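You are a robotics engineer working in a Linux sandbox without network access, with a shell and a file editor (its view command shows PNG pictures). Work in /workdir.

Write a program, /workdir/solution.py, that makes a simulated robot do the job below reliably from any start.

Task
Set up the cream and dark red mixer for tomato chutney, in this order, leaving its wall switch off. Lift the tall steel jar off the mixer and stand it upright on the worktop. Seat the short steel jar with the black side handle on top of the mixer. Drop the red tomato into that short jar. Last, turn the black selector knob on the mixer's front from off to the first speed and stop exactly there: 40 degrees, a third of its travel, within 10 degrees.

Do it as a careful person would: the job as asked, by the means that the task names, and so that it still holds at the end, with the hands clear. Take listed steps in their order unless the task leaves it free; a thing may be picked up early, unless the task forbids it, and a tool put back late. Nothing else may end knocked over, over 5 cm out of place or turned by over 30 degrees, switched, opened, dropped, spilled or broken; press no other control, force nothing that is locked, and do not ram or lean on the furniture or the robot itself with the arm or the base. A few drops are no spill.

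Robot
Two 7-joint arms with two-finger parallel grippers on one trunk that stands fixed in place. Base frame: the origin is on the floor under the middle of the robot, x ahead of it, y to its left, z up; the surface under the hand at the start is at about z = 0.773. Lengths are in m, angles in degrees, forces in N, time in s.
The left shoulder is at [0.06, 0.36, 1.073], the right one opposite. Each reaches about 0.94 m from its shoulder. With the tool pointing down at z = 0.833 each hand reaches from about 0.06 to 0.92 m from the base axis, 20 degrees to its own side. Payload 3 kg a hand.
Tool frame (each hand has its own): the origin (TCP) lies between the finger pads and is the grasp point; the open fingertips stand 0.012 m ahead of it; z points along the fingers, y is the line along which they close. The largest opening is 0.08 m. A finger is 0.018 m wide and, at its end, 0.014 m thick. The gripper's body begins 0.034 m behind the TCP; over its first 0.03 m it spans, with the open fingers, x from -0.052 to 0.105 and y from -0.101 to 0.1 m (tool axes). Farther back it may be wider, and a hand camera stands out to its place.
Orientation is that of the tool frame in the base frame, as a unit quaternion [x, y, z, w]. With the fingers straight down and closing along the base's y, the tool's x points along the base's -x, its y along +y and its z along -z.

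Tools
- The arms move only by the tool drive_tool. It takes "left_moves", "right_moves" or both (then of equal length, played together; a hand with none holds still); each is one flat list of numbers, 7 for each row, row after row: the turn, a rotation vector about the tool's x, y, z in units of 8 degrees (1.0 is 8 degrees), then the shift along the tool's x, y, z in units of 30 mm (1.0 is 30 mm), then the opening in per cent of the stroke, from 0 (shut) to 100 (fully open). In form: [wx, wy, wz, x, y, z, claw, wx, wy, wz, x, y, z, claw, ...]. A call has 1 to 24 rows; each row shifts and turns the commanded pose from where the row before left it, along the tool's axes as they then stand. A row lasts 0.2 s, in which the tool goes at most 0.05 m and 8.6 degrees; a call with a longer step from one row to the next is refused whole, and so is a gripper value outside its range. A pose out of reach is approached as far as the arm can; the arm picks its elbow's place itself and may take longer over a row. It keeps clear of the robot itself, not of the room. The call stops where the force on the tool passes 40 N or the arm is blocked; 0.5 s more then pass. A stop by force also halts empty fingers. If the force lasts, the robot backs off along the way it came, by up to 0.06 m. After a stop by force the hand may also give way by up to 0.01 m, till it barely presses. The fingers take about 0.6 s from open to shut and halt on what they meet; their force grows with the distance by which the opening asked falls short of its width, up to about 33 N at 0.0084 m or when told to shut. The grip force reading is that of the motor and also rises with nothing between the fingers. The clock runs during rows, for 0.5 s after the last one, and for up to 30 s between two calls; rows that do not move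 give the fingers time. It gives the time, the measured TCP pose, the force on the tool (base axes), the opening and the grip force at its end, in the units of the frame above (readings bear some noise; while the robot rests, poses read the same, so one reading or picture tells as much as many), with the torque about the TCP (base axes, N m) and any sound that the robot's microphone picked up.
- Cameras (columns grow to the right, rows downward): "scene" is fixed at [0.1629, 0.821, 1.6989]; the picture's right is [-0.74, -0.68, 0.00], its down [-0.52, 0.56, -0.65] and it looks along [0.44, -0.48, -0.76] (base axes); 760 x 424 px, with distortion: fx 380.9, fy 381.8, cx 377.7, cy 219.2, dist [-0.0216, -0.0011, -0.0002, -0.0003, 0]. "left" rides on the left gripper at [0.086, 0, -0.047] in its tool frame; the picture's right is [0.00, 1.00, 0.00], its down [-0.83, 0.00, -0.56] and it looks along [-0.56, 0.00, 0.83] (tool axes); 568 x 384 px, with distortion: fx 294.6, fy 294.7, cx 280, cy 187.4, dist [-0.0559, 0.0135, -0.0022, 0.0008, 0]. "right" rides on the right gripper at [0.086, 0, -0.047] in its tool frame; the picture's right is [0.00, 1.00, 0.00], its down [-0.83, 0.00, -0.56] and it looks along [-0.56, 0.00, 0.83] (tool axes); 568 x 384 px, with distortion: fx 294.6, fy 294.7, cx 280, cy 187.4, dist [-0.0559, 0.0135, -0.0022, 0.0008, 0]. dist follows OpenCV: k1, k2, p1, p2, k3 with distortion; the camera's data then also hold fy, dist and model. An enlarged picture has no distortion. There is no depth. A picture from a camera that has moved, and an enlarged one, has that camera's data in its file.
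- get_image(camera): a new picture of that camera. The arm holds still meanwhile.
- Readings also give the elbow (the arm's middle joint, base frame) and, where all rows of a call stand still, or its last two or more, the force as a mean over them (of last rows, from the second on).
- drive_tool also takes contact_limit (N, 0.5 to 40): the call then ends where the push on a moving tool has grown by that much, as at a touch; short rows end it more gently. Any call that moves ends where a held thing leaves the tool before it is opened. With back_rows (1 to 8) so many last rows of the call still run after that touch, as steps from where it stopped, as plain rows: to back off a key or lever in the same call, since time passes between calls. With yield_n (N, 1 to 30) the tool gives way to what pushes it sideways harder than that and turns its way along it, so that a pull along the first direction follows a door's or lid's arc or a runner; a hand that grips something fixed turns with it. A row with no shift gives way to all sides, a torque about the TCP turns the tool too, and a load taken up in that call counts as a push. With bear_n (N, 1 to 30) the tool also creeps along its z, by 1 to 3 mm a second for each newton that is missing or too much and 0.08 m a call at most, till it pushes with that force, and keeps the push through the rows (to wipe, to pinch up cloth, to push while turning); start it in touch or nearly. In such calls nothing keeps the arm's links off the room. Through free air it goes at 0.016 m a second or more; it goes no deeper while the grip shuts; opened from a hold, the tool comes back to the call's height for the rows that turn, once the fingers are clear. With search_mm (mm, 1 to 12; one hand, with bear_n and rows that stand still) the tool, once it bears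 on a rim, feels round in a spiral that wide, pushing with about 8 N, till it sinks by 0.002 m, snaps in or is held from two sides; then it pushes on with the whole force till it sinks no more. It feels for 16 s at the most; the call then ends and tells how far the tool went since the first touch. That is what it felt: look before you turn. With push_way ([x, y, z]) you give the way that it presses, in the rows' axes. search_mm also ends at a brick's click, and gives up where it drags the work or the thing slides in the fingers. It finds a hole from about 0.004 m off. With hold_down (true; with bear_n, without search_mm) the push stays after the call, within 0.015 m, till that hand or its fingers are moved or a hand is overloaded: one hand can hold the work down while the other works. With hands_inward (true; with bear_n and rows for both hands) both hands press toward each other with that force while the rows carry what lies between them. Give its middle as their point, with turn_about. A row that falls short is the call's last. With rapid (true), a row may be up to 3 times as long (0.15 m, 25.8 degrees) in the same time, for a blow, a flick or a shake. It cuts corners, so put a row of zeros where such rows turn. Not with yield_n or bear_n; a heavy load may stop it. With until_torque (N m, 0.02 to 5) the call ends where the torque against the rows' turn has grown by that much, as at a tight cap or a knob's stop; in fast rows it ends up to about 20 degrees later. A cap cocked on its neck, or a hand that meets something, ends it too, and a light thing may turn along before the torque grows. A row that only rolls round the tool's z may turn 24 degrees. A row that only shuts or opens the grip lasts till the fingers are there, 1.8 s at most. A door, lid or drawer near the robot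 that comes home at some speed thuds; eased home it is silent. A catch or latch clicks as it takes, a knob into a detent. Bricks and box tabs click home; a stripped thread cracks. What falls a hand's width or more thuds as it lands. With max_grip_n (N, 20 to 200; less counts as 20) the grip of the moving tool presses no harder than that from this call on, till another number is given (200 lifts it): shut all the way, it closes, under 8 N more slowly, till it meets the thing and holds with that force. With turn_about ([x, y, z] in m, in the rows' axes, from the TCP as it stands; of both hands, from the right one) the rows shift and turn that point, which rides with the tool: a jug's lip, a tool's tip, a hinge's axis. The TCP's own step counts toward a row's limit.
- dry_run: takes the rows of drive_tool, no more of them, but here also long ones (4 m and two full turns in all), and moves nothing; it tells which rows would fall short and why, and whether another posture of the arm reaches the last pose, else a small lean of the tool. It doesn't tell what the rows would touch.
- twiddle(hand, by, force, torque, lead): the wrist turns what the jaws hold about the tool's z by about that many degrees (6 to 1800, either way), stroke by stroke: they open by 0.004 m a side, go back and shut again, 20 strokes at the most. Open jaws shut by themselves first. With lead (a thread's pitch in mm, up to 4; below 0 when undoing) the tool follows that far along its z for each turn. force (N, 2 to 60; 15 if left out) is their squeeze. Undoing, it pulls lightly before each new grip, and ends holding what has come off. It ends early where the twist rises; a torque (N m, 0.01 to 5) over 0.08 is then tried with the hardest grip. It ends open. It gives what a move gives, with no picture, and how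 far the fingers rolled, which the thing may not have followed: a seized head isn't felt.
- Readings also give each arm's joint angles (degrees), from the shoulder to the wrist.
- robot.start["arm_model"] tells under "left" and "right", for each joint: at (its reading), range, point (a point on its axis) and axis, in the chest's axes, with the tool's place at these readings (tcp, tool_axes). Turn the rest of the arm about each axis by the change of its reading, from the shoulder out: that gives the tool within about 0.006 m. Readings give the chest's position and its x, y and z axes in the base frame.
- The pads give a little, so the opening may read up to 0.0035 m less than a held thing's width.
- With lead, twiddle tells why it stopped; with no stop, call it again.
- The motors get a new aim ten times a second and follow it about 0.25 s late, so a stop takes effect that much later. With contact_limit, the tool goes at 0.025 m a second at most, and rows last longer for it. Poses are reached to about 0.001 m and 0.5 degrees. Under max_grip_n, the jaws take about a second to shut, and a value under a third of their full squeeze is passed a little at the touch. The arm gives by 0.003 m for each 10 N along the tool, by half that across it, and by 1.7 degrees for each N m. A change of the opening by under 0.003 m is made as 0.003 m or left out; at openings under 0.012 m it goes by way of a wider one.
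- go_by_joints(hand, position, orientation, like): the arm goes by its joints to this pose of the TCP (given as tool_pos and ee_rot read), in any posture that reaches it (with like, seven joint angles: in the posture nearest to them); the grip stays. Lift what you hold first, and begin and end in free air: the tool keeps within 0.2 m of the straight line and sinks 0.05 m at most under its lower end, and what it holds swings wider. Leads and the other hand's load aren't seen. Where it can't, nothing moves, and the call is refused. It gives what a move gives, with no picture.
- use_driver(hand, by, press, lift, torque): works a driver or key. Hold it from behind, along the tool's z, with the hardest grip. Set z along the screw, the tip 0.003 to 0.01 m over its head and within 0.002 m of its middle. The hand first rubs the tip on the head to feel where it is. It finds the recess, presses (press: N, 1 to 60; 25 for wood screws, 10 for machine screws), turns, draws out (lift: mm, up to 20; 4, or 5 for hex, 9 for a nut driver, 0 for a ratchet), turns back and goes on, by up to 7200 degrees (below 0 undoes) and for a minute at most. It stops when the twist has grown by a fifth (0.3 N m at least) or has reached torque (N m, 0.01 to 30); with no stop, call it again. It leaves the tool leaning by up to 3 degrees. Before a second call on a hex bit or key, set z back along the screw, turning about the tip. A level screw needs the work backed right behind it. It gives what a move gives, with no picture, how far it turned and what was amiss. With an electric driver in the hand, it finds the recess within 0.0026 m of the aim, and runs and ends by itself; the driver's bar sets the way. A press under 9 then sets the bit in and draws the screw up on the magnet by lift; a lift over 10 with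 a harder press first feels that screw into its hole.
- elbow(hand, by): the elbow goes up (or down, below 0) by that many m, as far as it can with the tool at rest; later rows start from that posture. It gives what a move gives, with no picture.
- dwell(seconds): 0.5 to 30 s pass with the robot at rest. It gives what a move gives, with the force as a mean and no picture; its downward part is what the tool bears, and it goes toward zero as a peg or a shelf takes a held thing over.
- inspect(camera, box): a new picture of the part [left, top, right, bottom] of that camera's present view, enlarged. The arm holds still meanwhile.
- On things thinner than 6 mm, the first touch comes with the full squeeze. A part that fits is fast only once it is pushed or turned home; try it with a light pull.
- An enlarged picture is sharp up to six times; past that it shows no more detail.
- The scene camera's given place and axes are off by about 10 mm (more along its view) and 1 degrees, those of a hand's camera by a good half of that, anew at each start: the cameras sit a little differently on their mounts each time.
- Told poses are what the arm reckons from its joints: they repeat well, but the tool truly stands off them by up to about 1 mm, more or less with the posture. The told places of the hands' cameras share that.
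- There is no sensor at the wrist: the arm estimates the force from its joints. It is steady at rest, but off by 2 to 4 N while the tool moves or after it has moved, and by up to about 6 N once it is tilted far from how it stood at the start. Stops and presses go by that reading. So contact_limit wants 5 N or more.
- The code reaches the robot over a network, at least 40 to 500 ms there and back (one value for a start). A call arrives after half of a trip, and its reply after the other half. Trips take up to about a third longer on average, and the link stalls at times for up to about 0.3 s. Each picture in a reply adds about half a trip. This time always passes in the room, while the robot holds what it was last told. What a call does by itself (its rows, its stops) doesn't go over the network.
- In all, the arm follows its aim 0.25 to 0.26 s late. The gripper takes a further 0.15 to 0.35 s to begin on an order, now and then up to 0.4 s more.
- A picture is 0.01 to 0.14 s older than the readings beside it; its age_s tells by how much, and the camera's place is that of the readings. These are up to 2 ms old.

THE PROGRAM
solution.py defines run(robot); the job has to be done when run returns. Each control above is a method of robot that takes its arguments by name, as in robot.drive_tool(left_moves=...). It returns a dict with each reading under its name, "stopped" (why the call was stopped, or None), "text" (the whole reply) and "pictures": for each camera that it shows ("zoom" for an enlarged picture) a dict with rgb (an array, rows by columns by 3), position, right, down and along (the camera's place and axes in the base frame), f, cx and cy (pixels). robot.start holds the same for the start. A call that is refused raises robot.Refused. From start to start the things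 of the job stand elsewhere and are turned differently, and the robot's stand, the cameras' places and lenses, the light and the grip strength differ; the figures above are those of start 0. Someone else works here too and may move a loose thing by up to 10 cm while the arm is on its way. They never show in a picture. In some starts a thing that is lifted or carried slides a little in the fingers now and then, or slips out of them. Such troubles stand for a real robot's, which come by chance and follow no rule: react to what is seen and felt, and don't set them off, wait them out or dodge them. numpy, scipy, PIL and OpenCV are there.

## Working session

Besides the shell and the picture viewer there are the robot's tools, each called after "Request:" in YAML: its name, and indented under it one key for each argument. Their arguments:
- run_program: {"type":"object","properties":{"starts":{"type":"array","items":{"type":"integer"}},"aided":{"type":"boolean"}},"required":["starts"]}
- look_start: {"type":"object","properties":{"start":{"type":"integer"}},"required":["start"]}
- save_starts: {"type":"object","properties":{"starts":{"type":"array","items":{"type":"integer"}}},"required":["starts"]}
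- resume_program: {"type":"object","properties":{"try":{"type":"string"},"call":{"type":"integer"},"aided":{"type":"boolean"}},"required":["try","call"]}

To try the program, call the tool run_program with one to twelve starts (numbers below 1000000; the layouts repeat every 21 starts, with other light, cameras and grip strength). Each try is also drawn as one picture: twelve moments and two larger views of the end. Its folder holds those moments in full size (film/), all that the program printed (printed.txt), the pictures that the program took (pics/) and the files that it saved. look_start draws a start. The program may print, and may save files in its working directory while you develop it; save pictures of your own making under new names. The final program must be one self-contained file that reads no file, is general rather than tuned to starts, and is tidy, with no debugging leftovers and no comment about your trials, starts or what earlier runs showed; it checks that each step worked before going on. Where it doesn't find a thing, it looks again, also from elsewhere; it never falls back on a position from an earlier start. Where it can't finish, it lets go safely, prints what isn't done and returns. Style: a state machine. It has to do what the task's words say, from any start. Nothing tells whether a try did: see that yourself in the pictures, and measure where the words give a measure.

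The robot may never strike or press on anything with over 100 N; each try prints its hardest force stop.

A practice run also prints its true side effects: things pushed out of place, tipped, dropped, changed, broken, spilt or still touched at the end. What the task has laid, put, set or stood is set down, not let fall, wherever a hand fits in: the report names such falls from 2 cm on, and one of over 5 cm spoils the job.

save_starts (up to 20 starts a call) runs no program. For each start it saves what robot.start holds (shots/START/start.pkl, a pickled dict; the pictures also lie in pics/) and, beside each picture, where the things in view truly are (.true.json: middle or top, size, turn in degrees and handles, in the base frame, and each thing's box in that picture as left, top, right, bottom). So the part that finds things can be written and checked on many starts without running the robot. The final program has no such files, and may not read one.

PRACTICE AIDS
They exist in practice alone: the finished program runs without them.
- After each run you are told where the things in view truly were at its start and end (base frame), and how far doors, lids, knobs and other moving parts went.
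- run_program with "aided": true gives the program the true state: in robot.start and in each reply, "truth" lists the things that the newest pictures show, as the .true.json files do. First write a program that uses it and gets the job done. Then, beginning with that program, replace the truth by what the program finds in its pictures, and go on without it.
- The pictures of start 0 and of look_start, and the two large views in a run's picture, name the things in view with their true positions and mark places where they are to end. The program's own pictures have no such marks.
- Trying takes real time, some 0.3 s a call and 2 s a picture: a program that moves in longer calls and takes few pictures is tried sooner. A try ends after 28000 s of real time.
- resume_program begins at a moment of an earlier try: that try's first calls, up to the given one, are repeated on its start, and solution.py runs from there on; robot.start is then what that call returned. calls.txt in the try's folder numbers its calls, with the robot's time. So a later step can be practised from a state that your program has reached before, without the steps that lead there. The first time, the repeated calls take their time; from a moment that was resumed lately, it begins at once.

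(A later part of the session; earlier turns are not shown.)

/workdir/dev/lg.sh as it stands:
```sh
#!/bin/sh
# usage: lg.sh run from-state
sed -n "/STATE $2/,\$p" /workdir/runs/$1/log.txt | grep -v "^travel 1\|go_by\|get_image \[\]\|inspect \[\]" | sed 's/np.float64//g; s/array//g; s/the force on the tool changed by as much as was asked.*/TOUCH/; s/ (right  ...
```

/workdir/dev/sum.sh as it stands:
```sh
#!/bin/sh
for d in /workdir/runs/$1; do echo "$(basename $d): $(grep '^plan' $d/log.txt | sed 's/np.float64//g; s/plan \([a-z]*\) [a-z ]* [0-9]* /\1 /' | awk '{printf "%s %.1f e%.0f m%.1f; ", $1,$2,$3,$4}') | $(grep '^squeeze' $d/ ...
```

Request:
run_program:
  starts: [45,46,47,48,49,50,51,53,54,55,57,59]
  aided: true

```text
start 45: the program ran to its end; ended at 445 s after 250 calls; force stops 0; side effects: none; picture: runs/047_start45/film.png
truly, at the start (base frame, m): tall mixer jar middle [0.859, -0.198, 1.024], turned -2.0 degrees; main worktop top [0.656, 0.607, 0.779], turned -2.0 degrees; small mixer jar middle [0.478, -0.027, 0.832], turned 152.0 degrees; mixer jar seat top [0.835, -0.198, 0.939], turned -2.0 degrees; ripe tomato middle [0.369, -0.272, 0.797], turned 106.0 degrees; mixer speed knob middle [0.723, -0.195, 0.847], turned to 0.0 degrees (shut 0.0, open 120.0); pressure cooker lid middle [0.569, -0.537, 1.075], turned 148.0 degrees; tall mixer jar lid middle [0.835, -0.198, 1.131], turned -2.0 degrees; puri press lid middle [0.665, 0.28, 0.903], turned to 110.0 degrees (shut 0.0, open 110.0); pressure cooker middle [0.579, -0.543, 0.976], turned 148.0 degrees; kadhi ladle middle [0.97, 0.239, 1.254], turned -92.0 degrees
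truly, at the end (base frame, m): tall mixer jar middle [0.439, 0.145, 0.864], turned 40.0 degrees; main worktop top [0.656, 0.607, 0.779], turned -2.0 degrees; small mixer jar middle [0.811, -0.19, 0.992], turned 162.0 degrees; mixer jar seat top [0.834, -0.198, 0.939], turned -1.0 degrees; mixer speed knob middle [0.723, -0.195, 0.847], turned to 40.4 degrees (shut 0.0, open 120.0); mixer grinder middle [0.834, -0.198, 0.87], turned -91.0 degrees; peppercorn cup middle [0.79, -0.016, 0.817], turned 4.0 degrees; mixer grinder plug middle [0.989, -0.342, 0.954], turned -92.0 degrees; brass pestle middle [0.733, 0.105, 0.867], turned -2.0 degrees; mixer wall switch middle [0.981, -0.422, 0.959], turned to -11.0 degrees (shut -11.0, open 11.0); mixer grinder cord middle [0.971, -0.298, 0.815]; tall mixer jar lid middle [0.42, 0.13, 0.971], turned 40.0 degrees; brass mortar middle [0.624, 0.138, 0.822], turned -2.0 degrees
truly, parts that move: mixer speed knob turns from 0 (shut) to 120 (open) degrees: 0 at the start, 0 to 40.4 on the way, 40.4 at the end; puri press lid turns from 0 (shut) to 110 (open) degrees: 110 at the start, 110 to 110 on the way, 110 at the end; mixer wall switch turns from -11 (shut) to 11 (open) degrees: -11 at the start, -11 to -11 on the way, -11 at the end; coconut scraper crank turns from 0 (shut) to 360 (open) degrees: -0.4 at the start, -0.4 to -0.4 on the way, -0.4 at the end; mixer coupler turns from 0 (shut) to 360 (open) degrees: 0 at the start, 0 to 0 on the way, 0 at the end; top ladle drawer slides from 0 (shut) to 430 (open) mm: 0 at the start, 0 to 0 on the way, 0 at the end; large burner knob turns from 0 (shut) to 160 (open) degrees: 0 at the start, 0 to 0 on the way, 0 at the end; middle ladle drawer slides from 0 (shut) to 430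 (open) mm: 71.8 at the start, 71.8 to 71.8 on the way, 71.8 at the end
Setback in take_tomato: a move was stopped

start 46: the program ran to its end; ended at 462 s after 242 calls; force stops 0; side effects: ripe tomato broken; picture: runs/047_start46/film.png
truly, at the start (base frame, m): tall mixer jar middle [0.91, -0.352, 1.018], turned 0.0 degrees; main worktop top [0.683, 0.447, 0.773], turned 0.0 degrees; small mixer jar middle [0.472, -0.108, 0.826], turned 104.0 degrees; ripe tomato middle [0.464, -0.418, 0.791], turned -169.0 degrees; mixer speed knob middle [0.774, -0.353, 0.841], turned to 0.0 degrees (shut 0.0, open 120.0); pressure cooker lid middle [0.63, -0.7, 1.069], turned 150.0 degrees; pressure cooker middle [0.64, -0.706, 0.97], turned 150.0 degrees; puri press lid middle [0.701, 0.12, 0.897], turned to 110.0 degrees (shut 0.0, open 110.0); tall mixer jar lid middle [0.885, -0.353, 1.125], turned 0.0 degrees
truly, at the end (base frame, m): tall mixer jar middle [0.644, -0.17, 0.858], turned 3.0 degrees; main worktop top [0.683, 0.447, 0.773], turned 0.0 degrees; small mixer jar middle [0.871, -0.334, 0.986], turned 127.0 degrees; ripe tomato middle [0.905, -0.345, 0.985], turned 171.0 degrees; mixer speed knob middle [0.774, -0.353, 0.841], turned to 40.4 degrees (shut 0.0, open 120.0); tall mixer jar lid middle [0.62, -0.172, 0.965], turned 3.0 degrees; mixer grinder middle [0.885, -0.353, 0.864], turned -90.0 degrees; mixer grinder plug middle [1.044, -0.492, 0.948], turned -90.0 degrees; pressure cooker lid middle [0.63, -0.7, 1.069], turned 150.0 degrees; peppercorn cup middle [0.836, -0.173, 0.811], turned 6.0 degrees; mixer wall switch middle [1.038, -0.572, 0.953], turned to -11.0 degrees (shut -11.0, open 11.0); pressure cooker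 middle [0.64, -0.706, 0.97], turned 150.0 degrees; mixer grinder cord middle [1.025, -0.448, 0.809]; brass pestle middle [0.774, -0.053, 0.861], turned 0.0 degrees
truly, parts that move: mixer speed knob turns from 0 (shut) to 120 (open) degrees: 0 at the start, 0 to 40.4 on the way, 40.4 at the end; puri press lid turns from 0 (shut) to 110 (open) degrees: 110 at the start, 110 to 110 on the way, 110 at the end; mixer wall switch turns from -11 (shut) to 11 (open) degrees: -11 at the start, -11 to -11 on the way, -11 at the end; coconut scraper crank turns from 0 (shut) to 360 (open) degrees: -0.4 at the start, -0.4 to -0.4 on the way, -0.4 at the end; mixer coupler turns from 0 (shut) to 360 (open) degrees: -0 at the start, -0 to -0 on the way, -0 at the end; top ladle drawer slides from 0 (shut) to 430 (open) mm: 51 at the start, 51 to 51 on the way, 51 at the end; large burner knob turns from 0 (shut) to 160 (open) degrees: 0 at the start, 0 to 0 on the way, 0 at the end
Setback in take_tomato: a move was stopped

start 47: the program ran to its end; ended at 429 s after 193 calls; force stops 0; side effects: none; picture: runs/047_start47/film.png
truly, at the start (base frame, m): tall mixer jar middle [0.846, -0.383, 1.014], turned -5.0 degrees; main worktop top [0.686, 0.433, 0.769], turned -5.0 degrees; small mixer jar middle [0.55, -0.26, 0.822], turned 53.0 degrees; mixer jar seat top [0.822, -0.381, 0.929], turned -5.0 degrees; ripe tomato middle [0.368, -0.182, 0.787], turned 158.0 degrees; mixer speed knob middle [0.711, -0.372, 0.837], turned to 0.0 degrees (shut 0.0, open 120.0); puri press lid middle [0.677, 0.105, 0.893], turned to 110.0 degrees (shut 0.0, open 110.0); tall mixer jar lid middle [0.822, -0.381, 1.12], turned -5.0 degrees; pressure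 cooker lid middle [0.539, -0.706, 1.064], turned 145.0 degrees; kadhi ladle middle [0.979, 0.048, 1.244], turned -95.0 degrees
truly, at the end (base frame, m): tall mixer jar middle [0.457, -0.034, 0.854], turned 51.0 degrees; main worktop top [0.686, 0.433, 0.769], turned -5.0 degrees; small mixer jar middle [0.818, -0.357, 0.982], turned 99.0 degrees; mixer jar seat top [0.822, -0.381, 0.929], turned -4.0 degrees; ripe tomato middle [0.839, -0.369, 0.99], turned 123.0 degrees; mixer speed knob middle [0.711, -0.372, 0.837], turned to 40.2 degrees (shut 0.0, open 120.0); mixer grinder middle [0.822, -0.381, 0.86], turned -94.0 degrees; peppercorn cup middle [0.787, -0.197, 0.807], turned 1.0 degrees; mixer grinder plug middle [0.969, -0.533, 0.944], turned -95.0 degrees; pressure cooker lid middle [0.539, -0.706, 1.064], turned 145.0 degrees; mixer wall switch middle [0.956, -0.612, 0.948], turned to -11.0 degrees (shut -11.0, open 11.0); brass pestle middle [0.736, -0.073, 0.856], turned -5.0 degrees; pressure cooker middle [0.549, -0.713, 0.966], turned 145.0 degrees; mixer grinder cord middle [0.953, -0.488, 0.805]; tall mixer jar lid middle [0.442, -0.053, 0.96], turned 51.0 degrees; brass mortar middle [0.629, -0.034, 0.812], turned -5.0 degrees
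truly, parts that move: mixer speed knob turns from 0 (shut) to 120 (open) degrees: 0 at the start, 0 to 40.2 on the way, 40.2 at the end; puri press lid turns from 0 (shut) to 110 (open) degrees: 110 at the start, 110 to 110 on the way, 110 at the end; mixer wall switch turns from -11 (shut) to 11 (open) degrees: -11 at the start, -11 to -11 on the way, -11 at the end; coconut scraper crank turns from 0 (shut) to 360 (open) degrees: -0.4 at the start, -0.4 to -0.4 on the way, -0.4 at the end; mixer coupler turns from 0 (shut) to 360 (open) degrees: 0 at the start, 0 to 0 on the way, 0 at the end; middle ladle drawer slides from 0 (shut) to 430 (open) mm: 73.1 at the start, 73.1 to 73.1 on the way, 73.1 at the end

start 48: the program ran to its end; ended at 331 s after 188 calls; force stops 0; side effects: none; picture: runs/047_start48/film.png
truly, at the start (base frame, m): tall mixer jar middle [0.86, -0.05, 1.026], turned 4.0 degrees; main worktop top [0.577, 0.732, 0.781], turned 4.0 degrees; small mixer jar middle [0.55, -0.13, 0.833], turned 154.0 degrees; ripe tomato middle [0.342, 0.166, 0.799], turned 113.0 degrees; mixer speed knob middle [0.725, -0.06, 0.849], turned to 0.0 degrees (shut 0.0, open 120.0); tall mixer jar lid middle [0.836, -0.052, 1.132], turned 4.0 degrees; pressure cooker lid middle [0.606, -0.416, 1.076], turned 154.0 degrees; puri press lid middle [0.619, 0.406, 0.904], turned to 110.0 degrees (shut 0.0, open 110.0); brass pestle middle [0.704, 0.24, 0.868], turned 4.0 degrees; brass mortar middle [0.592, 0.261, 0.824], turned 4.0 degrees; pressure cooker middle [0.616, -0.421, 0.978], turned 154.0 degrees; kadhi ladle middle [0.926, 0.396, 1.255], turned -86.0 degrees
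truly, at the end (base frame, m): tall mixer jar middle [0.524, 0.124, 0.866], turned 1.0 degrees; main worktop top [0.577, 0.732, 0.781], turned 4.0 degrees; small mixer jar middle [0.813, -0.056, 0.993], turned -172.0 degrees; mixer speed knob middle [0.725, -0.06, 0.849], turned to 40.0 degrees (shut 0.0, open 120.0); mixer grinder middle [0.836, -0.052, 0.872], turned -86.0 degrees; tall mixer jar lid middle [0.499, 0.123, 0.972], turned 1.0 degrees; peppercorn cup middle [0.774, 0.124, 0.818], turned 10.0 degrees; mixer grinder plug middle [1.004, -0.179, 0.956], turned -86.0 degrees; pressure cooker lid middle [0.606, -0.416, 1.076], turned 154.0 degrees; brass pestle middle [0.704, 0.24, 0.868], turned 4.0 degrees; pressure cooker middle [0.616, -0.421, 0.978], turned 154.0 degrees; mixer wall switch middle [1.004, -0.26, 0.96], turned to -11.0 degrees (shut -11.0, open 11.0); mixer grinder cord middle [0.982, -0.137, 0.817]; brass mortar middle [0.592, 0.261, 0.824], turned 4.0 degrees
truly, parts that move: mixer speed knob turns from 0 (shut) to 120 (open) degrees: 0 at the start, 0 to 40 on the way, 40 at the end; puri press lid turns from 0 (shut) to 110 (open) degrees: 110 at the start, 110 to 110 on the way, 110 at the end; mixer wall switch turns from -11 (shut) to 11 (open) degrees: -11 at the start, -11 to -11 on the way, -11 at the end; coconut scraper crank turns from 0 (shut) to 360 (open) degrees: -0.4 at the start, -0.4 to -0.4 on the way, -0.4 at the end; top ladle drawer slides from 0 (shut) to 430 (open) mm: 0 at the start, 0 to 0 on the way, 0 at the end; mixer coupler turns from 0 (shut) to 360 (open) degrees: 0 at the start, 0 to 0 on the way, 0 at the end; large burner knob turns from 0 (shut) to 160 (open) degrees: 0 at the start, 0 to 0 on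 the way, 0 at the end

start 49: the program ran to its end; ended at 446 s after 258 calls; force stops 0; side effects: none; picture: runs/047_start49/film.png
truly, at the start (base frame, m): tall mixer jar middle [0.928, -0.368, 1.018], turned -5.0 degrees; main worktop top [0.772, 0.448, 0.773], turned -5.0 degrees; small mixer jar middle [0.52, -0.356, 0.825], turned -159.0 degrees; mixer jar seat top [0.903, -0.366, 0.933], turned -5.0 degrees; ripe tomato middle [0.478, -0.119, 0.791], turned -144.0 degrees; mixer speed knob middle [0.792, -0.357, 0.841], turned to 0.0 degrees (shut 0.0, open 120.0)
truly, at the end (base frame, m): tall mixer jar middle [0.737, -0.182, 0.858], turned -33.0 degrees; main worktop top [0.772, 0.448, 0.773], turned -5.0 degrees; small mixer jar middle [0.897, -0.388, 0.985], turned -108.0 degrees; mixer jar seat top [0.903, -0.367, 0.933], turned -5.0 degrees; ripe tomato middle [0.924, -0.363, 0.986], turned -109.0 degrees; mixer speed knob middle [0.792, -0.357, 0.841], turned to 40.1 degrees (shut 0.0, open 120.0); tall mixer jar lid middle [0.717, -0.168, 0.964], turned -33.0 degrees; mixer grinder middle [0.903, -0.367, 0.864], turned -95.0 degrees; peppercorn cup middle [0.87, -0.183, 0.81], turned 1.0 degrees; mixer grinder cord middle [1.034, -0.474, 0.809]; brass pestle middle [0.819, -0.058, 0.86], turned -5.0 degrees
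truly, parts that move: mixer speed knob turns from 0 (shut) to 120 (open) degrees: 0 at the start, 0 to 40.1 on the way, 40.1 at the end; mixer wall switch turns from -11 (shut) to 11 (open) degrees: -11 at the start, -11 to -11 on the way, -11 at the end; puri press lid turns from 0 (shut) to 110 (open) degrees: 110 at the start, 110 to 110 on the way, 110 at the end; coconut scraper crank turns from 0 (shut) to 360 (open) degrees: -0.4 at the start, -0.4 to -0.4 on the way, -0.4 at the end; mixer coupler turns from 0 (shut) to 360 (open) degrees: 0 at the start, 0 to 0 on the way, 0 at the end; top ladle drawer slides from 0 (shut) to 430 (open) mm: 67.2 at the start, 67.2 to 67.2 on the way, 67.2 at the end
Setback in take_tomato: a move was stopped

start 50: the program ran to its end; ended at 344 s after 185 calls; force stops 0; side effects: none; picture: runs/047_start50/film.png
truly, at the start (base frame, m): tall mixer jar middle [0.816, -0.235, 1.016], turned -3.0 degrees; main worktop top [0.64, 0.577, 0.771], turned -3.0 degrees; small mixer jar middle [0.395, -0.007, 0.823], turned -157.0 degrees; mixer jar seat top [0.792, -0.234, 0.931], turned -3.0 degrees; ripe tomato middle [0.27, -0.257, 0.789], turned -155.0 degrees; mixer speed knob middle [0.68, -0.227, 0.839], turned to 0.0 degrees (shut 0.0, open 120.0); pressure cooker lid middle [0.515, -0.564, 1.066], turned 147.0 degrees; puri press lid middle [0.638, 0.249, 0.895], turned to 110.0 degrees (shut 0.0, open 110.0); tall mixer jar lid middle [0.792, -0.234, 1.122], turned -3.0 degrees; pressure cooker middle [0.525, -0.571, 0.968], turned 147.0 degrees; kadhi ladle middle [0.941, 0.198, 1.245], turned -93.0 degrees; brass pestle middle [0.7, 0.072, 0.858], turned -3.0 degrees; flour sieve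 middle [0.947, 0.315, 1.301], turned -93.0 degrees; brass mortar middle [0.592, 0.109, 0.814], turned -3.0 degrees; peeled chikoo middle [0.719, 0.207, 0.794], turned -6.0 degrees; coconut scraper crank middle [0.9, 0.139, 0.911], turned to -0.4 degrees (shut 0.0, open 360.0)
truly, at the end (base frame, m): tall mixer jar middle [0.328, 0.125, 0.856], turned 34.0 degrees; main worktop top [0.64, 0.577, 0.771], turned -3.0 degrees; small mixer jar middle [0.767, -0.237, 0.983], turned 179.0 degrees; mixer jar seat top [0.792, -0.234, 0.931], turned -3.0 degrees; mixer speed knob middle [0.68, -0.228, 0.839], turned to 40.7 degrees (shut 0.0, open 120.0); mixer grinder middle [0.792, -0.234, 0.862], turned -93.0 degrees; peppercorn cup middle [0.753, -0.051, 0.809], turned 2.0 degrees; mixer grinder plug middle [0.941, -0.383, 0.946], turned -93.0 degrees; pressure cooker lid middle [0.515, -0.564, 1.066], turned 147.0 degrees; brass pestle middle [0.7, 0.072, 0.858], turned -3.0 degrees; pressure cooker middle [0.525, -0.571, 0.968], turned 147.0 degrees; mixer wall switch middle [0.93, -0.463, 0.95], turned to -11.0 degrees (shut -11.0, open 11.0); mixer grinder cord middle [0.925, -0.338, 0.807]; brass mortar middle [0.592, 0.109, 0.814], turned -3.0 degrees
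truly, parts that move: mixer speed knob turns from 0 (shut) to 120 (open) degrees: 0 at the start, 0 to 40.7 on the way, 40.7 at the end; puri press lid turns from 0 (shut) to 110 (open) degrees: 110 at the start, 110 to 110 on the way, 110 at the end; coconut scraper crank turns from 0 (shut) to 360 (open) degrees: -0.4 at the start, -0.4 to -0.4 on the way, -0.4 at the end; mixer wall switch turns from -11 (shut) to 11 (open) degrees: -11 at the start, -11 to -11 on the way, -11 at the end; mixer coupler turns from 0 (shut) to 360 (open) degrees: -0 at the start, -0 to -0 on the way, -0 at the end; top ladle drawer slides from 0 (shut) to 430 (open) mm: 0 at the start, 0 to 0 on the way, 0 at the end; large burner knob turns from 0 (shut) to 160 (open) degrees: 0 at the start, 0 to 0 on the way, 0 at the end; middle ladle drawer slides from 0 (shut) to 430 (open) mm: 81.9 at the start, 81.9 to 81.9 on the way, 81.9 at the end

start 51: the program ran to its end; ended at 377 s after 181 calls; force stops 0; side effects: none; picture: runs/047_start51/film.png
truly, at the start (base frame, m): tall mixer jar middle [0.86, 0.08, 1.029], turned 5.0 degrees; main worktop top [0.563, 0.856, 0.783], turned 5.0 degrees; small mixer jar middle [0.581, 0.22, 0.836], turned 135.0 degrees; ripe tomato middle [0.398, 0.306, 0.801], turned 40.0 degrees; mixer speed knob middle [0.725, 0.067, 0.851], turned to 0.0 degrees (shut 0.0, open 120.0); pressure cooker lid middle [0.612, -0.291, 1.079], turned 155.0 degrees; tea pan middle [0.668, -0.56, 0.966], turned -175.0 degrees; small burner knob middle [0.503, -0.576, 0.841], turned to 0.0 degrees (shut 0.0, open 160.0); pressure cooker middle [0.623, -0.296, 0.981], turned 155.0 degrees; large burner knob middle [0.486, -0.4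, 0.841], turned to 0.0 degrees (shut 0.0, open 160.0); puri press lid middle [0.61, 0.532, 0.907], turned to 110.0 degrees (shut 0.0, open 110.0); medium burner knob middle [0.519, -0.751, 0.841], turned to 0.0 degrees (shut 0.0, open 160.0); kadhi ladle middle [0.918, 0.527, 1.258], turned -85.0 degrees
truly, at the end (base frame, m): tall mixer jar middle [0.407, -0.101, 0.869], turned 1.0 degrees; main worktop top [0.563, 0.856, 0.783], turned 5.0 degrees; small mixer jar middle [0.845, 0.103, 0.996], turned 69.0 degrees; mixer speed knob middle [0.725, 0.068, 0.851], turned to 40.0 degrees (shut 0.0, open 120.0); mixer grinder middle [0.836, 0.078, 0.874], turned -85.0 degrees; mixer grinder plug middle [1.006, -0.047, 0.958], turned -85.0 degrees; pressure cooker lid middle [0.612, -0.291, 1.079], turned 155.0 degrees; tall mixer jar lid middle [0.383, -0.101, 0.975], turned 1.0 degrees; peppercorn cup middle [0.77, 0.252, 0.821], turned 11.0 degrees; pressure cooker middle [0.623, -0.296, 0.981], turned 155.0 degrees; mixer wall switch middle [1.007, -0.128, 0.963], turned to -11.0 degrees (shut -11.0, open 11.0); mixer grinder cord middle [0.983, -0.005, 0.819]; brass pestle middle [0.699, 0.366, 0.871], turned 5.0 degrees
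truly, parts that move: mixer speed knob turns from 0 (shut) to 120 (open) degrees: 0 at the start, 0 to 40 on the way, 40 at the end; small burner knob turns from 0 (shut) to 160 (open) degrees: 0 at the start, 0 to 0 on the way, 0 at the end; large burner knob turns from 0 (shut) to 160 (open) degrees: 0 at the start, 0 to 0 on the way, 0 at the end; puri press lid turns from 0 (shut) to 110 (open) degrees: 110 at the start, 110 to 110 on the way, 110 at the end; medium burner knob turns from 0 (shut) to 160 (open) degrees: 0 at the start, 0 to 0 on the way, 0 at the end; mixer wall switch turns from -11 (shut) to 11 (open) degrees: -11 at the start, -11 to -11 on the way, -11 at the end; mixer coupler turns from 0 (shut) to 360 (open) degrees: -0 at the start, -0 to -0 on the way, -0 at the end; coconut scraper crank turns from 0 (shut) to 360 (open) degrees: -0.4 at the start, -0.4 to -0.4 on the way, -0.4 at the end

start 53: the program ran to its end; ended at 387 s after 224 calls; force stops 0; side effects: none; picture: runs/047_start53/film.png
truly, at the start (base frame, m): tall mixer jar middle [0.908, -0.376, 1.012], turned 2.0 degrees; main worktop top [0.653, 0.414, 0.767], turned 2.0 degrees; small mixer jar middle [0.539, -0.416, 0.82], turned 129.0 degrees; mixer jar seat top [0.884, -0.377, 0.927], turned 2.0 degrees; ripe tomato middle [0.386, -0.273, 0.785], turned 144.0 degrees; mixer speed knob middle [0.772, -0.382, 0.835], turned to 0.0 degrees (shut 0.0, open 120.0); puri press lid middle [0.683, 0.088, 0.891], turned to 110.0 degrees (shut 0.0, open 110.0); pressure cooker lid middle [0.641, -0.733, 1.062], turned 152.0 degrees; pressure cooker middle [0.652, -0.739, 0.964], turned 152.0 degrees; brass mortar middle [0.651, -0.056, 0.81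], turned 2.0 degrees
truly, at the end (base frame, m): tall mixer jar middle [0.537, -0.155, 0.852], turned -16.0 degrees; main worktop top [0.653, 0.414, 0.767], turned 2.0 degrees; small mixer jar middle [0.862, -0.39, 0.98], turned -145.0 degrees; mixer jar seat top [0.884, -0.377, 0.927], turned 2.0 degrees; ripe tomato middle [0.87, -0.359, 0.978], turned 111.0 degrees; mixer speed knob middle [0.772, -0.382, 0.835], turned to 39.8 degrees (shut 0.0, open 120.0); mixer grinder middle [0.884, -0.377, 0.858], turned -88.0 degrees; peppercorn cup middle [0.828, -0.199, 0.805], turned 8.0 degrees; tall mixer jar lid middle [0.514, -0.149, 0.958], turned -16.0 degrees; mixer grinder plug middle [1.047, -0.511, 0.942], turned -88.0 degrees; pressure cooker lid middle [0.641, -0.733, 1.062], turned 152.0 degrees; brass pestle middle [0.762, -0.082, 0.854], turned 2.0 degrees; mixer wall switch middle [1.044, -0.591, 0.946], turned to -11.0 degrees (shut -11.0, open 11.0); pressure cooker middle [0.652, -0.739, 0.964], turned 152.0 degrees; mixer grinder cord middle [1.027, -0.468, 0.803]; brass mortar middle [0.651, -0.056, 0.81], turned 2.0 degrees
truly, parts that move: mixer speed knob turns from 0 (shut) to 120 (open) degrees: 0 at the start, 0 to 39.8 on the way, 39.8 at the end; puri press lid turns from 0 (shut) to 110 (open) degrees: 110 at the start, 110 to 110 on the way, 110 at the end; mixer wall switch turns from -11 (shut) to 11 (open) degrees: -11 at the start, -11 to -11 on the way, -11 at the end; top ladle drawer slides from 0 (shut) to 430 (open) mm: 76 at the start, 76 to 76 on the way, 76 at the end; mixer coupler turns from 0 (shut) to 360 (open) degrees: 0 at the start, 0 to 0 on the way, 0 at the end; coconut scraper crank turns from 0 (shut) to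 360 (open) degrees: -0.4 at the start, -0.4 to -0.4 on the way, -0.4 at the end

start 54: the program ran to its end; ended at 491 s after 250 calls; force stops 0; side effects: none; picture: runs/047_start54/film.png
truly, at the start (base frame, m): tall mixer jar middle [0.919, -0.123, 1.022], turned 4.0 degrees; main worktop top [0.644, 0.661, 0.777], turned 4.0 degrees; small mixer jar middle [0.517, 0.0, 0.829], turned -146.0 degrees; mixer jar seat top [0.894, -0.125, 0.937], turned 4.0 degrees; ripe tomato middle [0.472, -0.138, 0.795], turned 94.0 degrees; mixer speed knob middle [0.783, -0.132, 0.845], turned to 0.0 degrees (shut 0.0, open 120.0); tall mixer jar lid middle [0.894, -0.125, 1.128], turned 4.0 degrees; puri press lid middle [0.682, 0.335, 0.901], turned to 110.0 degrees (shut 0.0, open 110.0); pressure cooker lid middle [0.66, -0.487, 1.072], turned 154.0 degrees; brass mortar middle [0.654, 0.191, 0.82], turned 4.0 degrees; pressure cooker middle [0.671, -0.492, 0.974], turned 154.0 degrees; brass pestle middle [0.766, 0.168, 0.864], turned 4.0 degrees; small mixer jar lid middle [0.464, 0.349, 0.798], turned 4.0 degrees; mixer grinder middle [0.894, -0.125, 0.868], turned -86.0 degrees
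truly, at the end (base frame, m): tall mixer jar middle [0.45, 0.179, 0.862], turned 43.0 degrees; main worktop top [0.644, 0.661, 0.777], turned 4.0 degrees; small mixer jar middle [0.871, -0.133, 0.989], turned -168.0 degrees; mixer jar seat top [0.894, -0.125, 0.937], turned 4.0 degrees; ripe tomato middle [0.911, -0.124, 0.997], turned -119.0 degrees; mixer speed knob middle [0.783, -0.132, 0.845], turned to 40.9 degrees (shut 0.0, open 120.0); mixer grinder middle [0.894, -0.125, 0.868], turned -86.0 degrees; peppercorn cup middle [0.834, 0.052, 0.815], turned 9.0 degrees; mixer grinder plug middle [1.061, -0.255, 0.952], turned -86.0 degrees; pressure cooker lid middle [0.66, -0.487, 1.072], turned 154.0 degrees; brass pestle middle [0.766, 0.168, 0.864], turned 4.0 degrees; pressure cooker middle [0.671, -0.492, 0.974], turned 154.0 degrees; mixer wall switch middle [1.06, -0.335, 0.956], turned to -11.0 degrees (shut -11.0, open 11.0); mixer grinder cord middle [1.04, -0.212, 0.813]; brass mortar middle [0.654, 0.191, 0.82], turned 4.0 degrees
truly, parts that move: mixer speed knob turns from 0 (shut) to 120 (open) degrees: 0 at the start, 0 to 40.9 on the way, 40.9 at the end; puri press lid turns from 0 (shut) to 110 (open) degrees: 110 at the start, 110 to 110 on the way, 110 at the end; mixer wall switch turns from -11 (shut) to 11 (open) degrees: -11 at the start, -11 to -11 on the way, -11 at the end; mixer coupler turns from 0 (shut) to 360 (open) degrees: -0 at the start, -0 to -0 on the way, -0 at the end; coconut scraper crank turns from 0 (shut) to 360 (open) degrees: -0.4 at the start, -0.4 to -0.4 on the way, -0.4 at the end
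Setback in take_tomato: a move was stopped

start 55: the program ran to its end; ended at 366 s after 187 calls; force stops 0; side effects: none; picture: runs/047_start55/film.png
truly, at the start (base frame, m): tall mixer jar middle [0.833, -0.376, 1.029], turned -1.0 degrees; main worktop top [0.628, 0.429, 0.783], turned -1.0 degrees; small mixer jar middle [0.512, -0.166, 0.836], turned 175.0 degrees; mixer jar seat top [0.808, -0.375, 0.943], turned -1.0 degrees; ripe tomato middle [0.439, -0.302, 0.801], turned 110.0 degrees; mixer speed knob middle [0.697, -0.373, 0.851], turned to 0.0 degrees (shut 0.0, open 120.0); pressure cooker lid middle [0.543, -0.715, 1.079], turned 149.0 degrees; tall mixer jar lid middle [0.808, -0.375, 1.135], turned -1.0 degrees; puri press lid middle [0.637, 0.102, 0.907], turned to 110.0 degrees (shut 0.0, open 110.0); pressure cooker middle [0.553, -0.722, 0.981], turned 149.0 degrees
truly, at the end (base frame, m): tall mixer jar middle [0.425, -0.492, 0.869], turned -21.0 degrees; main worktop top [0.628, 0.429, 0.783], turned -1.0 degrees; small mixer jar middle [0.788, -0.39, 0.996], turned -135.0 degrees; ripe tomato middle [0.823, -0.377, 0.997], turned 69.0 degrees; mixer speed knob middle [0.697, -0.373, 0.851], turned to 40.9 degrees (shut 0.0, open 120.0); mixer grinder middle [0.808, -0.375, 0.874], turned -91.0 degrees; tall mixer jar lid middle [0.402, -0.483, 0.975], turned -21.0 degrees; peppercorn cup middle [0.764, -0.194, 0.821], turned 4.0 degrees; mixer grinder plug middle [0.963, -0.519, 0.958], turned -91.0 degrees; pressure cooker lid middle [0.543, -0.715, 1.079], turned 149.0 degrees; brass pestle middle [0.706, -0.073, 0.871], turned -1.0 degrees; mixer wall switch middle [0.955, -0.599, 0.963],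 turned to -11.0 degrees (shut -11.0, open 11.0); pressure cooker middle [0.553, -0.722, 0.981], turned 149.0 degrees; mixer grinder cord middle [0.945, -0.475, 0.819]; brass mortar middle [0.597, -0.04, 0.826], turned -1.0 degrees
truly, parts that move: mixer speed knob turns from 0 (shut) to 120 (open) degrees: 0 at the start, 0 to 40.9 on the way, 40.9 at the end; puri press lid turns from 0 (shut) to 110 (open) degrees: 110 at the start, 110 to 110 on the way, 110 at the end; mixer wall switch turns from -11 (shut) to 11 (open) degrees: -11 at the start, -11 to -11 on the way, -11 at the end; coconut scraper crank turns from 0 (shut) to 360 (open) degrees: -0.4 at the start, -0.4 to -0.4 on the way, -0.4 at the end; mixer coupler turns from 0 (shut) to 360 (open) degrees: 0 at the start, 0 to 0 on the way, 0 at the end

start 57: the program ran to its end; ended at 442 s after 207 calls; force stops 0; side effects: none; picture: runs/047_start57/film.png
truly, at the start (base frame, m): tall mixer jar middle [0.898, 0.043, 1.029], turned 2.0 degrees; main worktop top [0.648, 0.835, 0.784], turned 2.0 degrees; small mixer jar middle [0.608, 0.147, 0.837], turned 96.0 degrees; mixer jar seat top [0.874, 0.042, 0.944], turned 2.0 degrees; ripe tomato middle [0.507, 0.367, 0.802], turned -99.0 degrees; mixer speed knob middle [0.762, 0.038, 0.852], turned to 0.0 degrees (shut 0.0, open 120.0); puri press lid middle [0.676, 0.508, 0.908], turned to 110.0 degrees (shut 0.0, open 110.0); tall mixer jar lid middle [0.874, 0.042, 1.136], turned 2.0 degrees; pressure cooker lid middle [0.628, -0.313, 1.08], turned 152.0 degrees
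truly, at the end (base frame, m): tall mixer jar middle [0.479, -0.094, 0.869], turned -10.0 degrees; main worktop top [0.648, 0.835, 0.784], turned 2.0 degrees; small mixer jar middle [0.888, 0.057, 0.997], turned 51.0 degrees; mixer speed knob middle [0.762, 0.038, 0.852], turned to 40.0 degrees (shut 0.0, open 120.0); mixer grinder middle [0.874, 0.042, 0.875], turned -88.0 degrees; tall mixer jar lid middle [0.454, -0.09, 0.976], turned -10.0 degrees; peppercorn cup middle [0.819, 0.22, 0.822], turned 7.0 degrees; mixer grinder plug middle [1.036, -0.093, 0.959], turned -88.0 degrees; pressure cooker lid middle [0.628, -0.313, 1.08], turned 152.0 degrees; brass pestle middle [0.754, 0.338, 0.872], turned 2.0 degrees; mixer wall switch middle [1.033, -0.173, 0.964], turned to -11.0 degrees (shut -11.0, open 11.0); pressure cooker middle [0.639, -0.318, 0.981], turned 152.0 degrees; brass mortar middle [0.643, 0.365, 0.827], turned 2.0 degrees
truly, parts that move: mixer speed knob turns from 0 (shut) to 120 (open) degrees: 0 at the start, 0 to 40 on the way, 40 at the end; puri press lid turns from 0 (shut) to 110 (open) degrees: 110 at the start, 110 to 110 on the way, 110 at the end; large burner knob turns from 0 (shut) to 160 (open) degrees: 0 at the start, 0 to 0 on the way, 0 at the end; small burner knob turns from 0 (shut) to 160 (open) degrees: 0 at the start, 0 to 0 on the way, 0 at the end; mixer wall switch turns from -11 (shut) to 11 (open) degrees: -11 at the start, -11 to -11 on the way, -11 at the end; top ladle drawer slides from 0 (shut) to 430 (open) mm: 0 at the start, 0 to 0 on the way, 0 at the end; mixer coupler turns from 0 (shut) to 360 (open) degrees: 0 at the start, 0 to 0 on the way, 0 at the end; coconut scraper crank turns from 0 (shut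) to 360 (open) degrees: -0.4 at the start, -0.4 to -0.4 on the way, -0.4 at the end
Setback in take_short_jar: the short jar is no longer where it was

start 59: the program ran to its end; ended at 419 s after 192 calls; force stops 0; side effects: none; picture: runs/047_start59/film.png
truly, at the start (base frame, m): tall mixer jar middle [0.873, -0.059, 1.029], turned 7.0 degrees; main worktop top [0.559, 0.711, 0.784], turned 7.0 degrees; small mixer jar middle [0.439, 0.075, 0.837], turned -15.0 degrees; ripe tomato middle [0.496, -0.208, 0.802], turned 49.0 degrees; mixer speed knob middle [0.738, -0.074, 0.852], turned to 0.0 degrees (shut 0.0, open 120.0); pressure cooker lid middle [0.633, -0.435, 1.08], turned 157.0 degrees; pressure cooker middle [0.644, -0.44, 0.981], turned 157.0 degrees; tall mixer jar lid middle [0.849, -0.062, 1.136], turned 7.0 degrees; puri press lid middle [0.614, 0.387, 0.908], turned to 110.0 degrees (shut 0.0, open 110.0); kadhi ladle middle [0.921, 0.39, 1.259], turned -83.0 degrees; brass pestle middle [0.706, 0.224, 0.872], turned 7.0 degrees; brass mortar middle [0.593, 0.241, 0.827], turned 7.0 degrees; flour sieve middle [0.907, 0.506, 1.314], turned -83.0 degrees
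truly, at the end (base frame, m): tall mixer jar middle [0.349, 0.219, 0.869], turned 50.0 degrees; main worktop top [0.559, 0.711, 0.784], turned 7.0 degrees; small mixer jar middle [0.849, -0.083, 0.997], turned -91.0 degrees; ripe tomato middle [0.869, -0.057, 0.996], turned 4.0 degrees; mixer speed knob middle [0.738, -0.074, 0.852], turned to 40.4 degrees (shut 0.0, open 120.0); mixer grinder middle [0.849, -0.062, 0.875], turned -83.0 degrees; peppercorn cup middle [0.78, 0.112, 0.822], turned 12.0 degrees; mixer grinder plug middle [1.022, -0.183, 0.959], turned -83.0 degrees; pressure cooker lid middle [0.633, -0.435, 1.08], turned 157.0 degrees; brass pestle middle [0.706, 0.224, 0.872], turned 7.0 degrees; mixer wall switch middle [1.025, -0.263, 0.963], turned to -11.0 degrees (shut -11.0, open 11.0); pressure cooker middle [0.644, -0.44, 0.981], turned 157.0 degrees; mixer grinder cord middle [0.999, -0.141, 0.82]; brass mortar middle [0.593, 0.241, 0.827], turned 7.0 degrees
truly, parts that move: mixer speed knob turns from 0 (shut) to 120 (open) degrees: 0 at the start, 0 to 40.4 on the way, 40.4 at the end; puri press lid turns from 0 (shut) to 110 (open) degrees: 110 at the start, 110 to 110 on the way, 110 at the end; mixer wall switch turns from -11 (shut) to 11 (open) degrees: -11 at the start, -11 to -11 on the way, -11 at the end; coconut scraper crank turns from 0 (shut) to 360 (open) degrees: -0.4 at the start, -0.4 to -0.4 on the way, -0.4 at the end; mixer coupler turns from 0 (shut) to 360 (open) degrees: -0 at the start, -0 to -0 on the way, -0 at the end; top ladle drawer slides from 0 (shut) to 430 (open) mm: 0 at the start, 0 to 0 on the way, 0 at the end; middle ladle drawer slides from 0 (shut) to 430 (open) mm: 82.3 at the start, 82.3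 to 82.3 on the way, 82.3 at the end
```

```bash
cd /workdir && dev/sum.sh '047*' | cut -c1-330; dev/lg.sh 047_start46 take_tomato 70 200
```

```text
047_start45: stand -0.5 e22 m3.6; seat -0.1 e27 m2.0; drop -0.3 e23 m1.0; drop -0.3 e23 m1.0; turn -0.8 e5 m0.8;  | 47.0>49.2/9.0 45.0>47.7/12.9  | tall 1.0 short 1.8 
047_start46: stand -1.4 e23 m4.4; seat -0.2 e25 m2.3; drop -0.2 e34 m1.0; drop -0.2 e33 m1.0; turn -0.7 e16 m0.3;  | 54.0>52.7/4.1 51.0>46.5/21.9 45.0>47.1/13.0 47.0>48.7/10.7  | tall 1.4 short 2.7 
047_start47: stand -1.2 e25 m3.0; seat -0.1 e25 m2.5; drop -0.7 e7 m0.6; turn -0.8 e12 m0.4;  | 50.0>50.4/1.0 45.0>47.5/11.3  | tall 0.7 short 2.5 
047_start48: stand -1.2 e32 m3.8; seat -0.2 e34 m1.4; drop -0.2 e30 m0.9; turn -1.2 e9 m0.1;  | 51.0>51.1/1.2 46.0>48.2/9.5  | tall 1.2 short 2.3 
047_start49: stand -1.8 e29 m3.9; seat -0.3 e23 m1.5; drop -0.3 e26 m0.9; drop -0.3 e26 m0.9; turn -0.6 e17 m0.4;  | 51.0>50.9/0.7 45.0>47.4/14.1 50.0>49.3/4.0 47.0>48.3/7.7  | tall 0.8 short 2.2 
047_start50: stand -0.9 e32 m2.9; seat -0.3 e16 m1.1; drop -0.6 e10 m1.0; turn -1.2 e4 m0.3;  | 52.0>51.9/0.7 47.0>48.8/7.7  | tall 1.1 short 0.7 
047_start51: stand -0.8 e32 m2.8; seat -0.2 e27 m1.9; drop -0.3 e29 m1.0; turn -0.4 e19 m0.6;  | 53.0>53.3/1.5 48.0>50.0/11.7  | tall 2.1 short 1.8 
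047_start53: stand -1.0 e35 m4.6; seat -0.2 e29 m2.2; drop -0.5 e14 m0.8; turn -0.6 e12 m0.6;  | 45.0>47.1/9.6  | tall 0.8 short 25.5 short 25.5 short 25.3 short 2.7 
047_start54: stand -0.9 e14 m4.0; seat -0.5 e17 m1.8; drop -0.3 e30 m0.9; drop -0.2 e30 m0.9; turn -0.7 e9 m0.5;  | 52.0>52.1/0.6 46.0>48.8/10.0 51.0>51.3/1.3 46.0>48.4/10.1  | tall 1.4 short 1.3 
047_start55: stand -1.2 e7 m2.5; seat -0.1 e33 m1.4; drop -0.2 e35 m1.0; turn -0.8 e11 m0.4;  | 50.0>49.3/4.9  | tall 1.1 short 2.3 
047_start57: stand -1.2 e25 m2.8; seat -0.5 e24 m0.9; seat -0.4 e24 m1.7; drop -0.4 e18 m0.9; turn -0.5 e13 m0.6;  | 47.0>49.3/10.4  | tall 1.7 short 1.5 
047_start59: stand -1.6 e15 m4.0; seat -1.0 e3 m2.3; drop -0.3 e30 m1.0; turn -0.4 e19 m0.6;  | 50.0>50.2/1.4 45.0>46.8/11.0  | tall 2.3 short 1.4 
STATE take_tomato
plan drop the tomato into the short jar 1890 -0.2441 33.9789 0.9601 [('grip', (70.0), (82.0)), ('place', (65.0), (90.0))]
  drive r t 211.1 [0.4639, -0.4172, 1.0992] F [-0.4, -2.3, -0.6] w 0.0719 g 0.2 q [-9, -13, 1, 126, 0, 87, 0] 
  drive r t 216.2 [0.4641, -0.4172, 1.0317] F [-0.3, -1.6, 1.2] w 0.0719 g 0.0 q [-9, -9, 1, 132, 0, 77, 0] 
  drive r t 221.2 [0.4649, -0.4176, 0.9636] F [-2.2, -2.1, -0.3] w 0.0719 g 0.0 q [-9, -4, 1, 137, 0, 66, 0] 
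  drive r t 226.3 [0.4644, -0.4176, 0.8957] F [1.4, -2.3, 0.1] w 0.0719 g 0.1 q [-9, 4, 1, 140, 0, 56, 0] 
  pic 37 get_image [('ripe tomato', [0.464, -0.418, 0.791], -169.0, 22, None, [0.757, 0.826])]
tomato off by [-0.0006 -0.0007 -0.    ] [-0.0005 -0.0007 -0.0001]
  drive r t 230.7 [0.4643, -0.4185, 0.8459] F [0.8, -2.5, 2.2] w 0.0719 g 0.1 q [-9, 11, 0, 140, 0, 49, 0] 
  pic 38 get_image [('ripe tomato', [0.464, -0.418, 0.791], -169.0, 22, None, [0.757, 0.826])]
tomato off by [-0.0001  0.0001  0.0001] [ 0.      0.0001 -0.    ]
  drive r t 235.1 [0.4641, -0.4185, 0.7956] F [-0.5, -2.5, 2.8] w 0.0719 g 0.1 q [-9, 18, 0, 140, 0, 42, 0] 
  drive r t 236.6 [0.464, -0.4185, 0.7956] F [-1.3, -3.0, 2.5] w 0.058 g 0.1 q [-9, 18, 0, 140, 0, 42, 0] 
  dwell r t 237.8 [0.464, -0.4185, 0.7956] F [-1.2, -2.9, 2.7] w 0.058 g 0.0 q [-9, 18, 0, 140, 0, 42, 0] 
  dwell r t 239.0 [0.464, -0.4185, 0.7956] F [-1.1, -2.9, 2.5] w 0.058 g 0.1 q [-9, 18, 0, 140, 0, 42, 0] 
squeeze 0.058 0.058 0.1 0.0 0.1
  drive r t 240.3 [0.464, -0.4185, 0.7956] F [-1.3, -2.8, 2.6] w 0.071 g 0.0 q [-9, 18, 0, 140, 0, 42, 0] 
  drive r t 241.6 [0.464, -0.4185, 0.7956] F [-1.3, -2.9, 2.7] w 0.057 g 0.1 q [-9, 18, 0, 140, 0, 42, 0] 
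  dwell r t 242.7 [0.464, -0.4185, 0.7956] F [-1.3, -2.9, 2.6] w 0.057 g 0.0 q [-9, 18, 0, 140, 0, 42, 0] 
  dwell r t 243.9 [0.464, -0.4185, 0.7956] F [-1.3, -3.0, 2.5] w 0.057 g 0.1 q [-9, 18, 0, 140, 0, 42, 0] 
squeeze 0.057 0.057 0.1 0.0 0.1
  drive r t 245.2 [0.464, -0.4185, 0.7956] F [-1.3, -2.9, 2.9] w 0.0698 g 0.0 q [-9, 18, 0, 140, 0, 42, 0] 
  drive r t 246.7 [0.464, -0.4185, 0.7956] F [-1.3, -2.9, 2.7] w 0.0558 g 0.1 q [-9, 18, 0, 140, 0, 42, 0] 
  dwell r t 247.8 [0.464, -0.4185, 0.7956] F [-1.3, -2.8, 2.8] w 0.0558 g 0.1 q [-9, 18, 0, 140, 0, 42, 0] 
  dwell r t 249.0 [0.464, -0.4185, 0.7956] F [-1.4, -2.8, 2.7] w 0.0558 g 0.0 q [-9, 18, 0, 140, 0, 42, 0] 
squeeze 0.056 0.0558 0.1 0.1 0.0
  drive r t 250.5 [0.464, -0.4185, 0.7956] F [-1.5, -2.8, 2.8] w 0.0688 g 0.0 q [-9, 18, 0, 140, 0, 42, 0] 
  drive r t 251.9 [0.464, -0.4185, 0.7956] F [-1.6, -2.9, 2.8] w 0.0549 g 0.3 q [-9, 18, 0, 140, 0, 42, 0] 
  dwell r t 253.2 [0.464, -0.4185, 0.7956] F [-1.5, -2.9, 2.8] w 0.0549 g 0.5 q [-9, 18, 0, 140, 0, 42, 0] 
  dwell r t 254.4 [0.464, -0.4185, 0.7956] F [-1.4, -3.0, 2.8] w 0.0549 g 0.0 q [-9, 18, 0, 140, 0, 42, 0] 
squeeze 0.055 0.0549 0.3 0.5 0.0
  drive r t 255.6 [0.464, -0.4185, 0.7956] F [-1.4, -2.8, 2.7] w 0.0679 g 0.0 q [-9, 18, 0, 140, 0, 42, 0] 
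  drive r t 257.3 [0.464, -0.4185, 0.7956] F [-1.6, -3.1, 2.7] w 0.0527 g 4.1 q [-9, 18, 0, 140, 0, 42, 0] 
  dwell r t 258.5 [0.464, -0.4185, 0.7956] F [-1.4, -3.0, 2.7] w 0.0527 g 4.3 q [-9, 18, 0, 140, 0, 42, 0] 
  dwell r t 259.7 [0.464, -0.4185, 0.7956] F [-1.5, -3.2, 2.8] w 0.0527 g 4.3 q [-9, 18, 0, 140, 0, 42, 0] 
squeeze 0.054 0.0527 4.1 4.3 4.3
  drive r t 261.1 [0.464, -0.4185, 0.7956] F [-1.5, -3.0, 2.8] w 0.0648 g 0.1 q [-9, 18, 0, 140, 0, 42, 0] 
  drive r t 262.7 [0.464, -0.4184, 0.7956] F [-2.1, -2.1, 2.0] w 0.0465 g 21.9 q [-9, 18, 0, 140, 0, 42, 0] ['stopped in row 2: the held thing left the tool; the commanded pose is now the measured one
  dwell r t 263.9 [0.464, -0.4184, 0.7956] F [-1.5, -2.0, 2.2] w 0.0508 g 0.7 q [-9, 18, 0, 140, 0, 42, 0] 
  dwell r t 265.0 [0.464, -0.4185, 0.7956] F [-1.6, -2.1, 2.1] w 0.0508 g 0.6 q [-9, 18, 0, 140, 0, 42, 0] 
squeeze 0.051 0.0465 21.9 0.7 0.6
  drive r t 266.3 [0.464, -0.4185, 0.7956] F [-1.5, -2.2, 2.0] w 0.0586 g 0.0 q [-9, 18, 0, 140, 0, 42, 0] 
  drive r t 268.4 [0.464, -0.4185, 0.7955] F [-1.7, -2.3, 2.2] w 0.0471 g 13.0 q [-9, 18, 0, 140, 0, 42, 0] 
  dwell r t 269.6 [0.464, -0.4185, 0.7955] F [-1.6, -2.4, 2.1] w 0.0465 g 16.0 q [-9, 18, 0, 140, 0, 42, 0] 
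  dwell r t 270.8 [0.464, -0.4185, 0.7955] F [-1.6, -2.3, 2.1] w 0.0465 g 15.8 q [-9, 18, 0, 140, 0, 42, 0] 
squeeze 0.045 0.0471 13.0 16.0 15.8
  drive r t 272.6 [0.4638, -0.4184, 0.8252] F [-2.1, -2.8, -0.6] w 0.0446 g 0.2 q [-9, 14, 0, 140, 0, 46, 0] ['stopped in row 5: the held thing left the tool; the commanded pose is now the measured on
SETBACK a move was stopped
STATE recover
  drive r t 273.9 [0.4638, -0.4184, 0.8252] F [-2.2, -2.7, -0.7] w 0.0716 g 0.1 q [-9, 14, 0, 140, 0, 46, 0] 
  drive r t 276.0 [0.4642, -0.4183, 0.8555] F [0.6, -0.8, 1.1] w 0.0716 g 0.0 q [-9, 9, 0, 140, 0, 50, 0] 
  drive r t 279.2 [0.4643, -0.4186, 1.0992] F [-0.1, -2.0, -0.3] w 0.0716 g 0.1 q [-8, -13, 0, 126, 0, 87, 0] 
STATE inspect_mixer
  drive r t 280.7 [0.4643, -0.4186, 1.0991] F [0.0, -1.9, -0.2] w 0.0797 g 0.0 q [-8, -13, 0, 126, 0, 87, 0] 
  pic 39 get_image [('tall mixer jar', [0.644, -0.17, 0.858], 3.0, 0, None, [0.773, 0.944]), ('small mixer jar', [0.87, -0.333, 0.986], 127.0, 0, None, [0.933, 1.038]), ('ripe tomato', [0.459, -0.418,
  pic 40 get_image [('tall mixer jar', [0.644, -0.17, 0.858], 3.0, 0, None, [0.773, 0.944]), ('small mixer jar', [0.87, -0.333, 0.986], 127.0, 0, None, [0.933, 1.038]), ('ripe tomato', [0.459, -0.418,
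ring 0.0675 0.16
ring 0.0675 0.2
ring 0.055 0.7
red share 0.0
on mixer None [True, np.True_, np.False_, False] (([ 0.0009, -0.0008,  0.    ]), (0.0))
STATE survey
ring 0.0675 0.87
survey [True, np.True_, np.False_, False] [(([-0.2642,  0.1821,  0.    ]), (3.035218675525161)), (([ 0.0009, -0.0008,  0.16  ]), (130.0)), (([-0.4265, -0.0638,  0.    ]), (0.0))]
STATE take_tomato
plan drop the tomato into the short jar 1890 -0.2478 32.9478 0.9601 [('grip', (70.0), (82.0)), ('place', (65.0), (90.0))]
  drive r t 308.9 [0.4586, -0.4172, 1.0987] F [-0.8, -0.7, 0.2] w 0.0716 g 0.0 q [-8, -14, 0, 127, 0, 87, 0] 
  drive r t 314.0 [0.4591, -0.4176, 1.0313] F [0.1, -1.2, 1.2] w 0.0716 g 0.0 q [-8, -10, 0, 134, 0, 77, 0] 
  drive r t 319.1 [0.459, -0.4178, 0.9631] F [-0.3, -0.8, 1.5] w 0.0716 g 0.0 q [-8, -4, 0, 138, 0, 66, 0] 
  drive r t 324.2 [0.4597, -0.4177, 0.8953] F [-0.4, 0.0, 2.0] w 0.0716 g 0.1 q [-8, 4, 0, 141, 0, 56, 0] 
```

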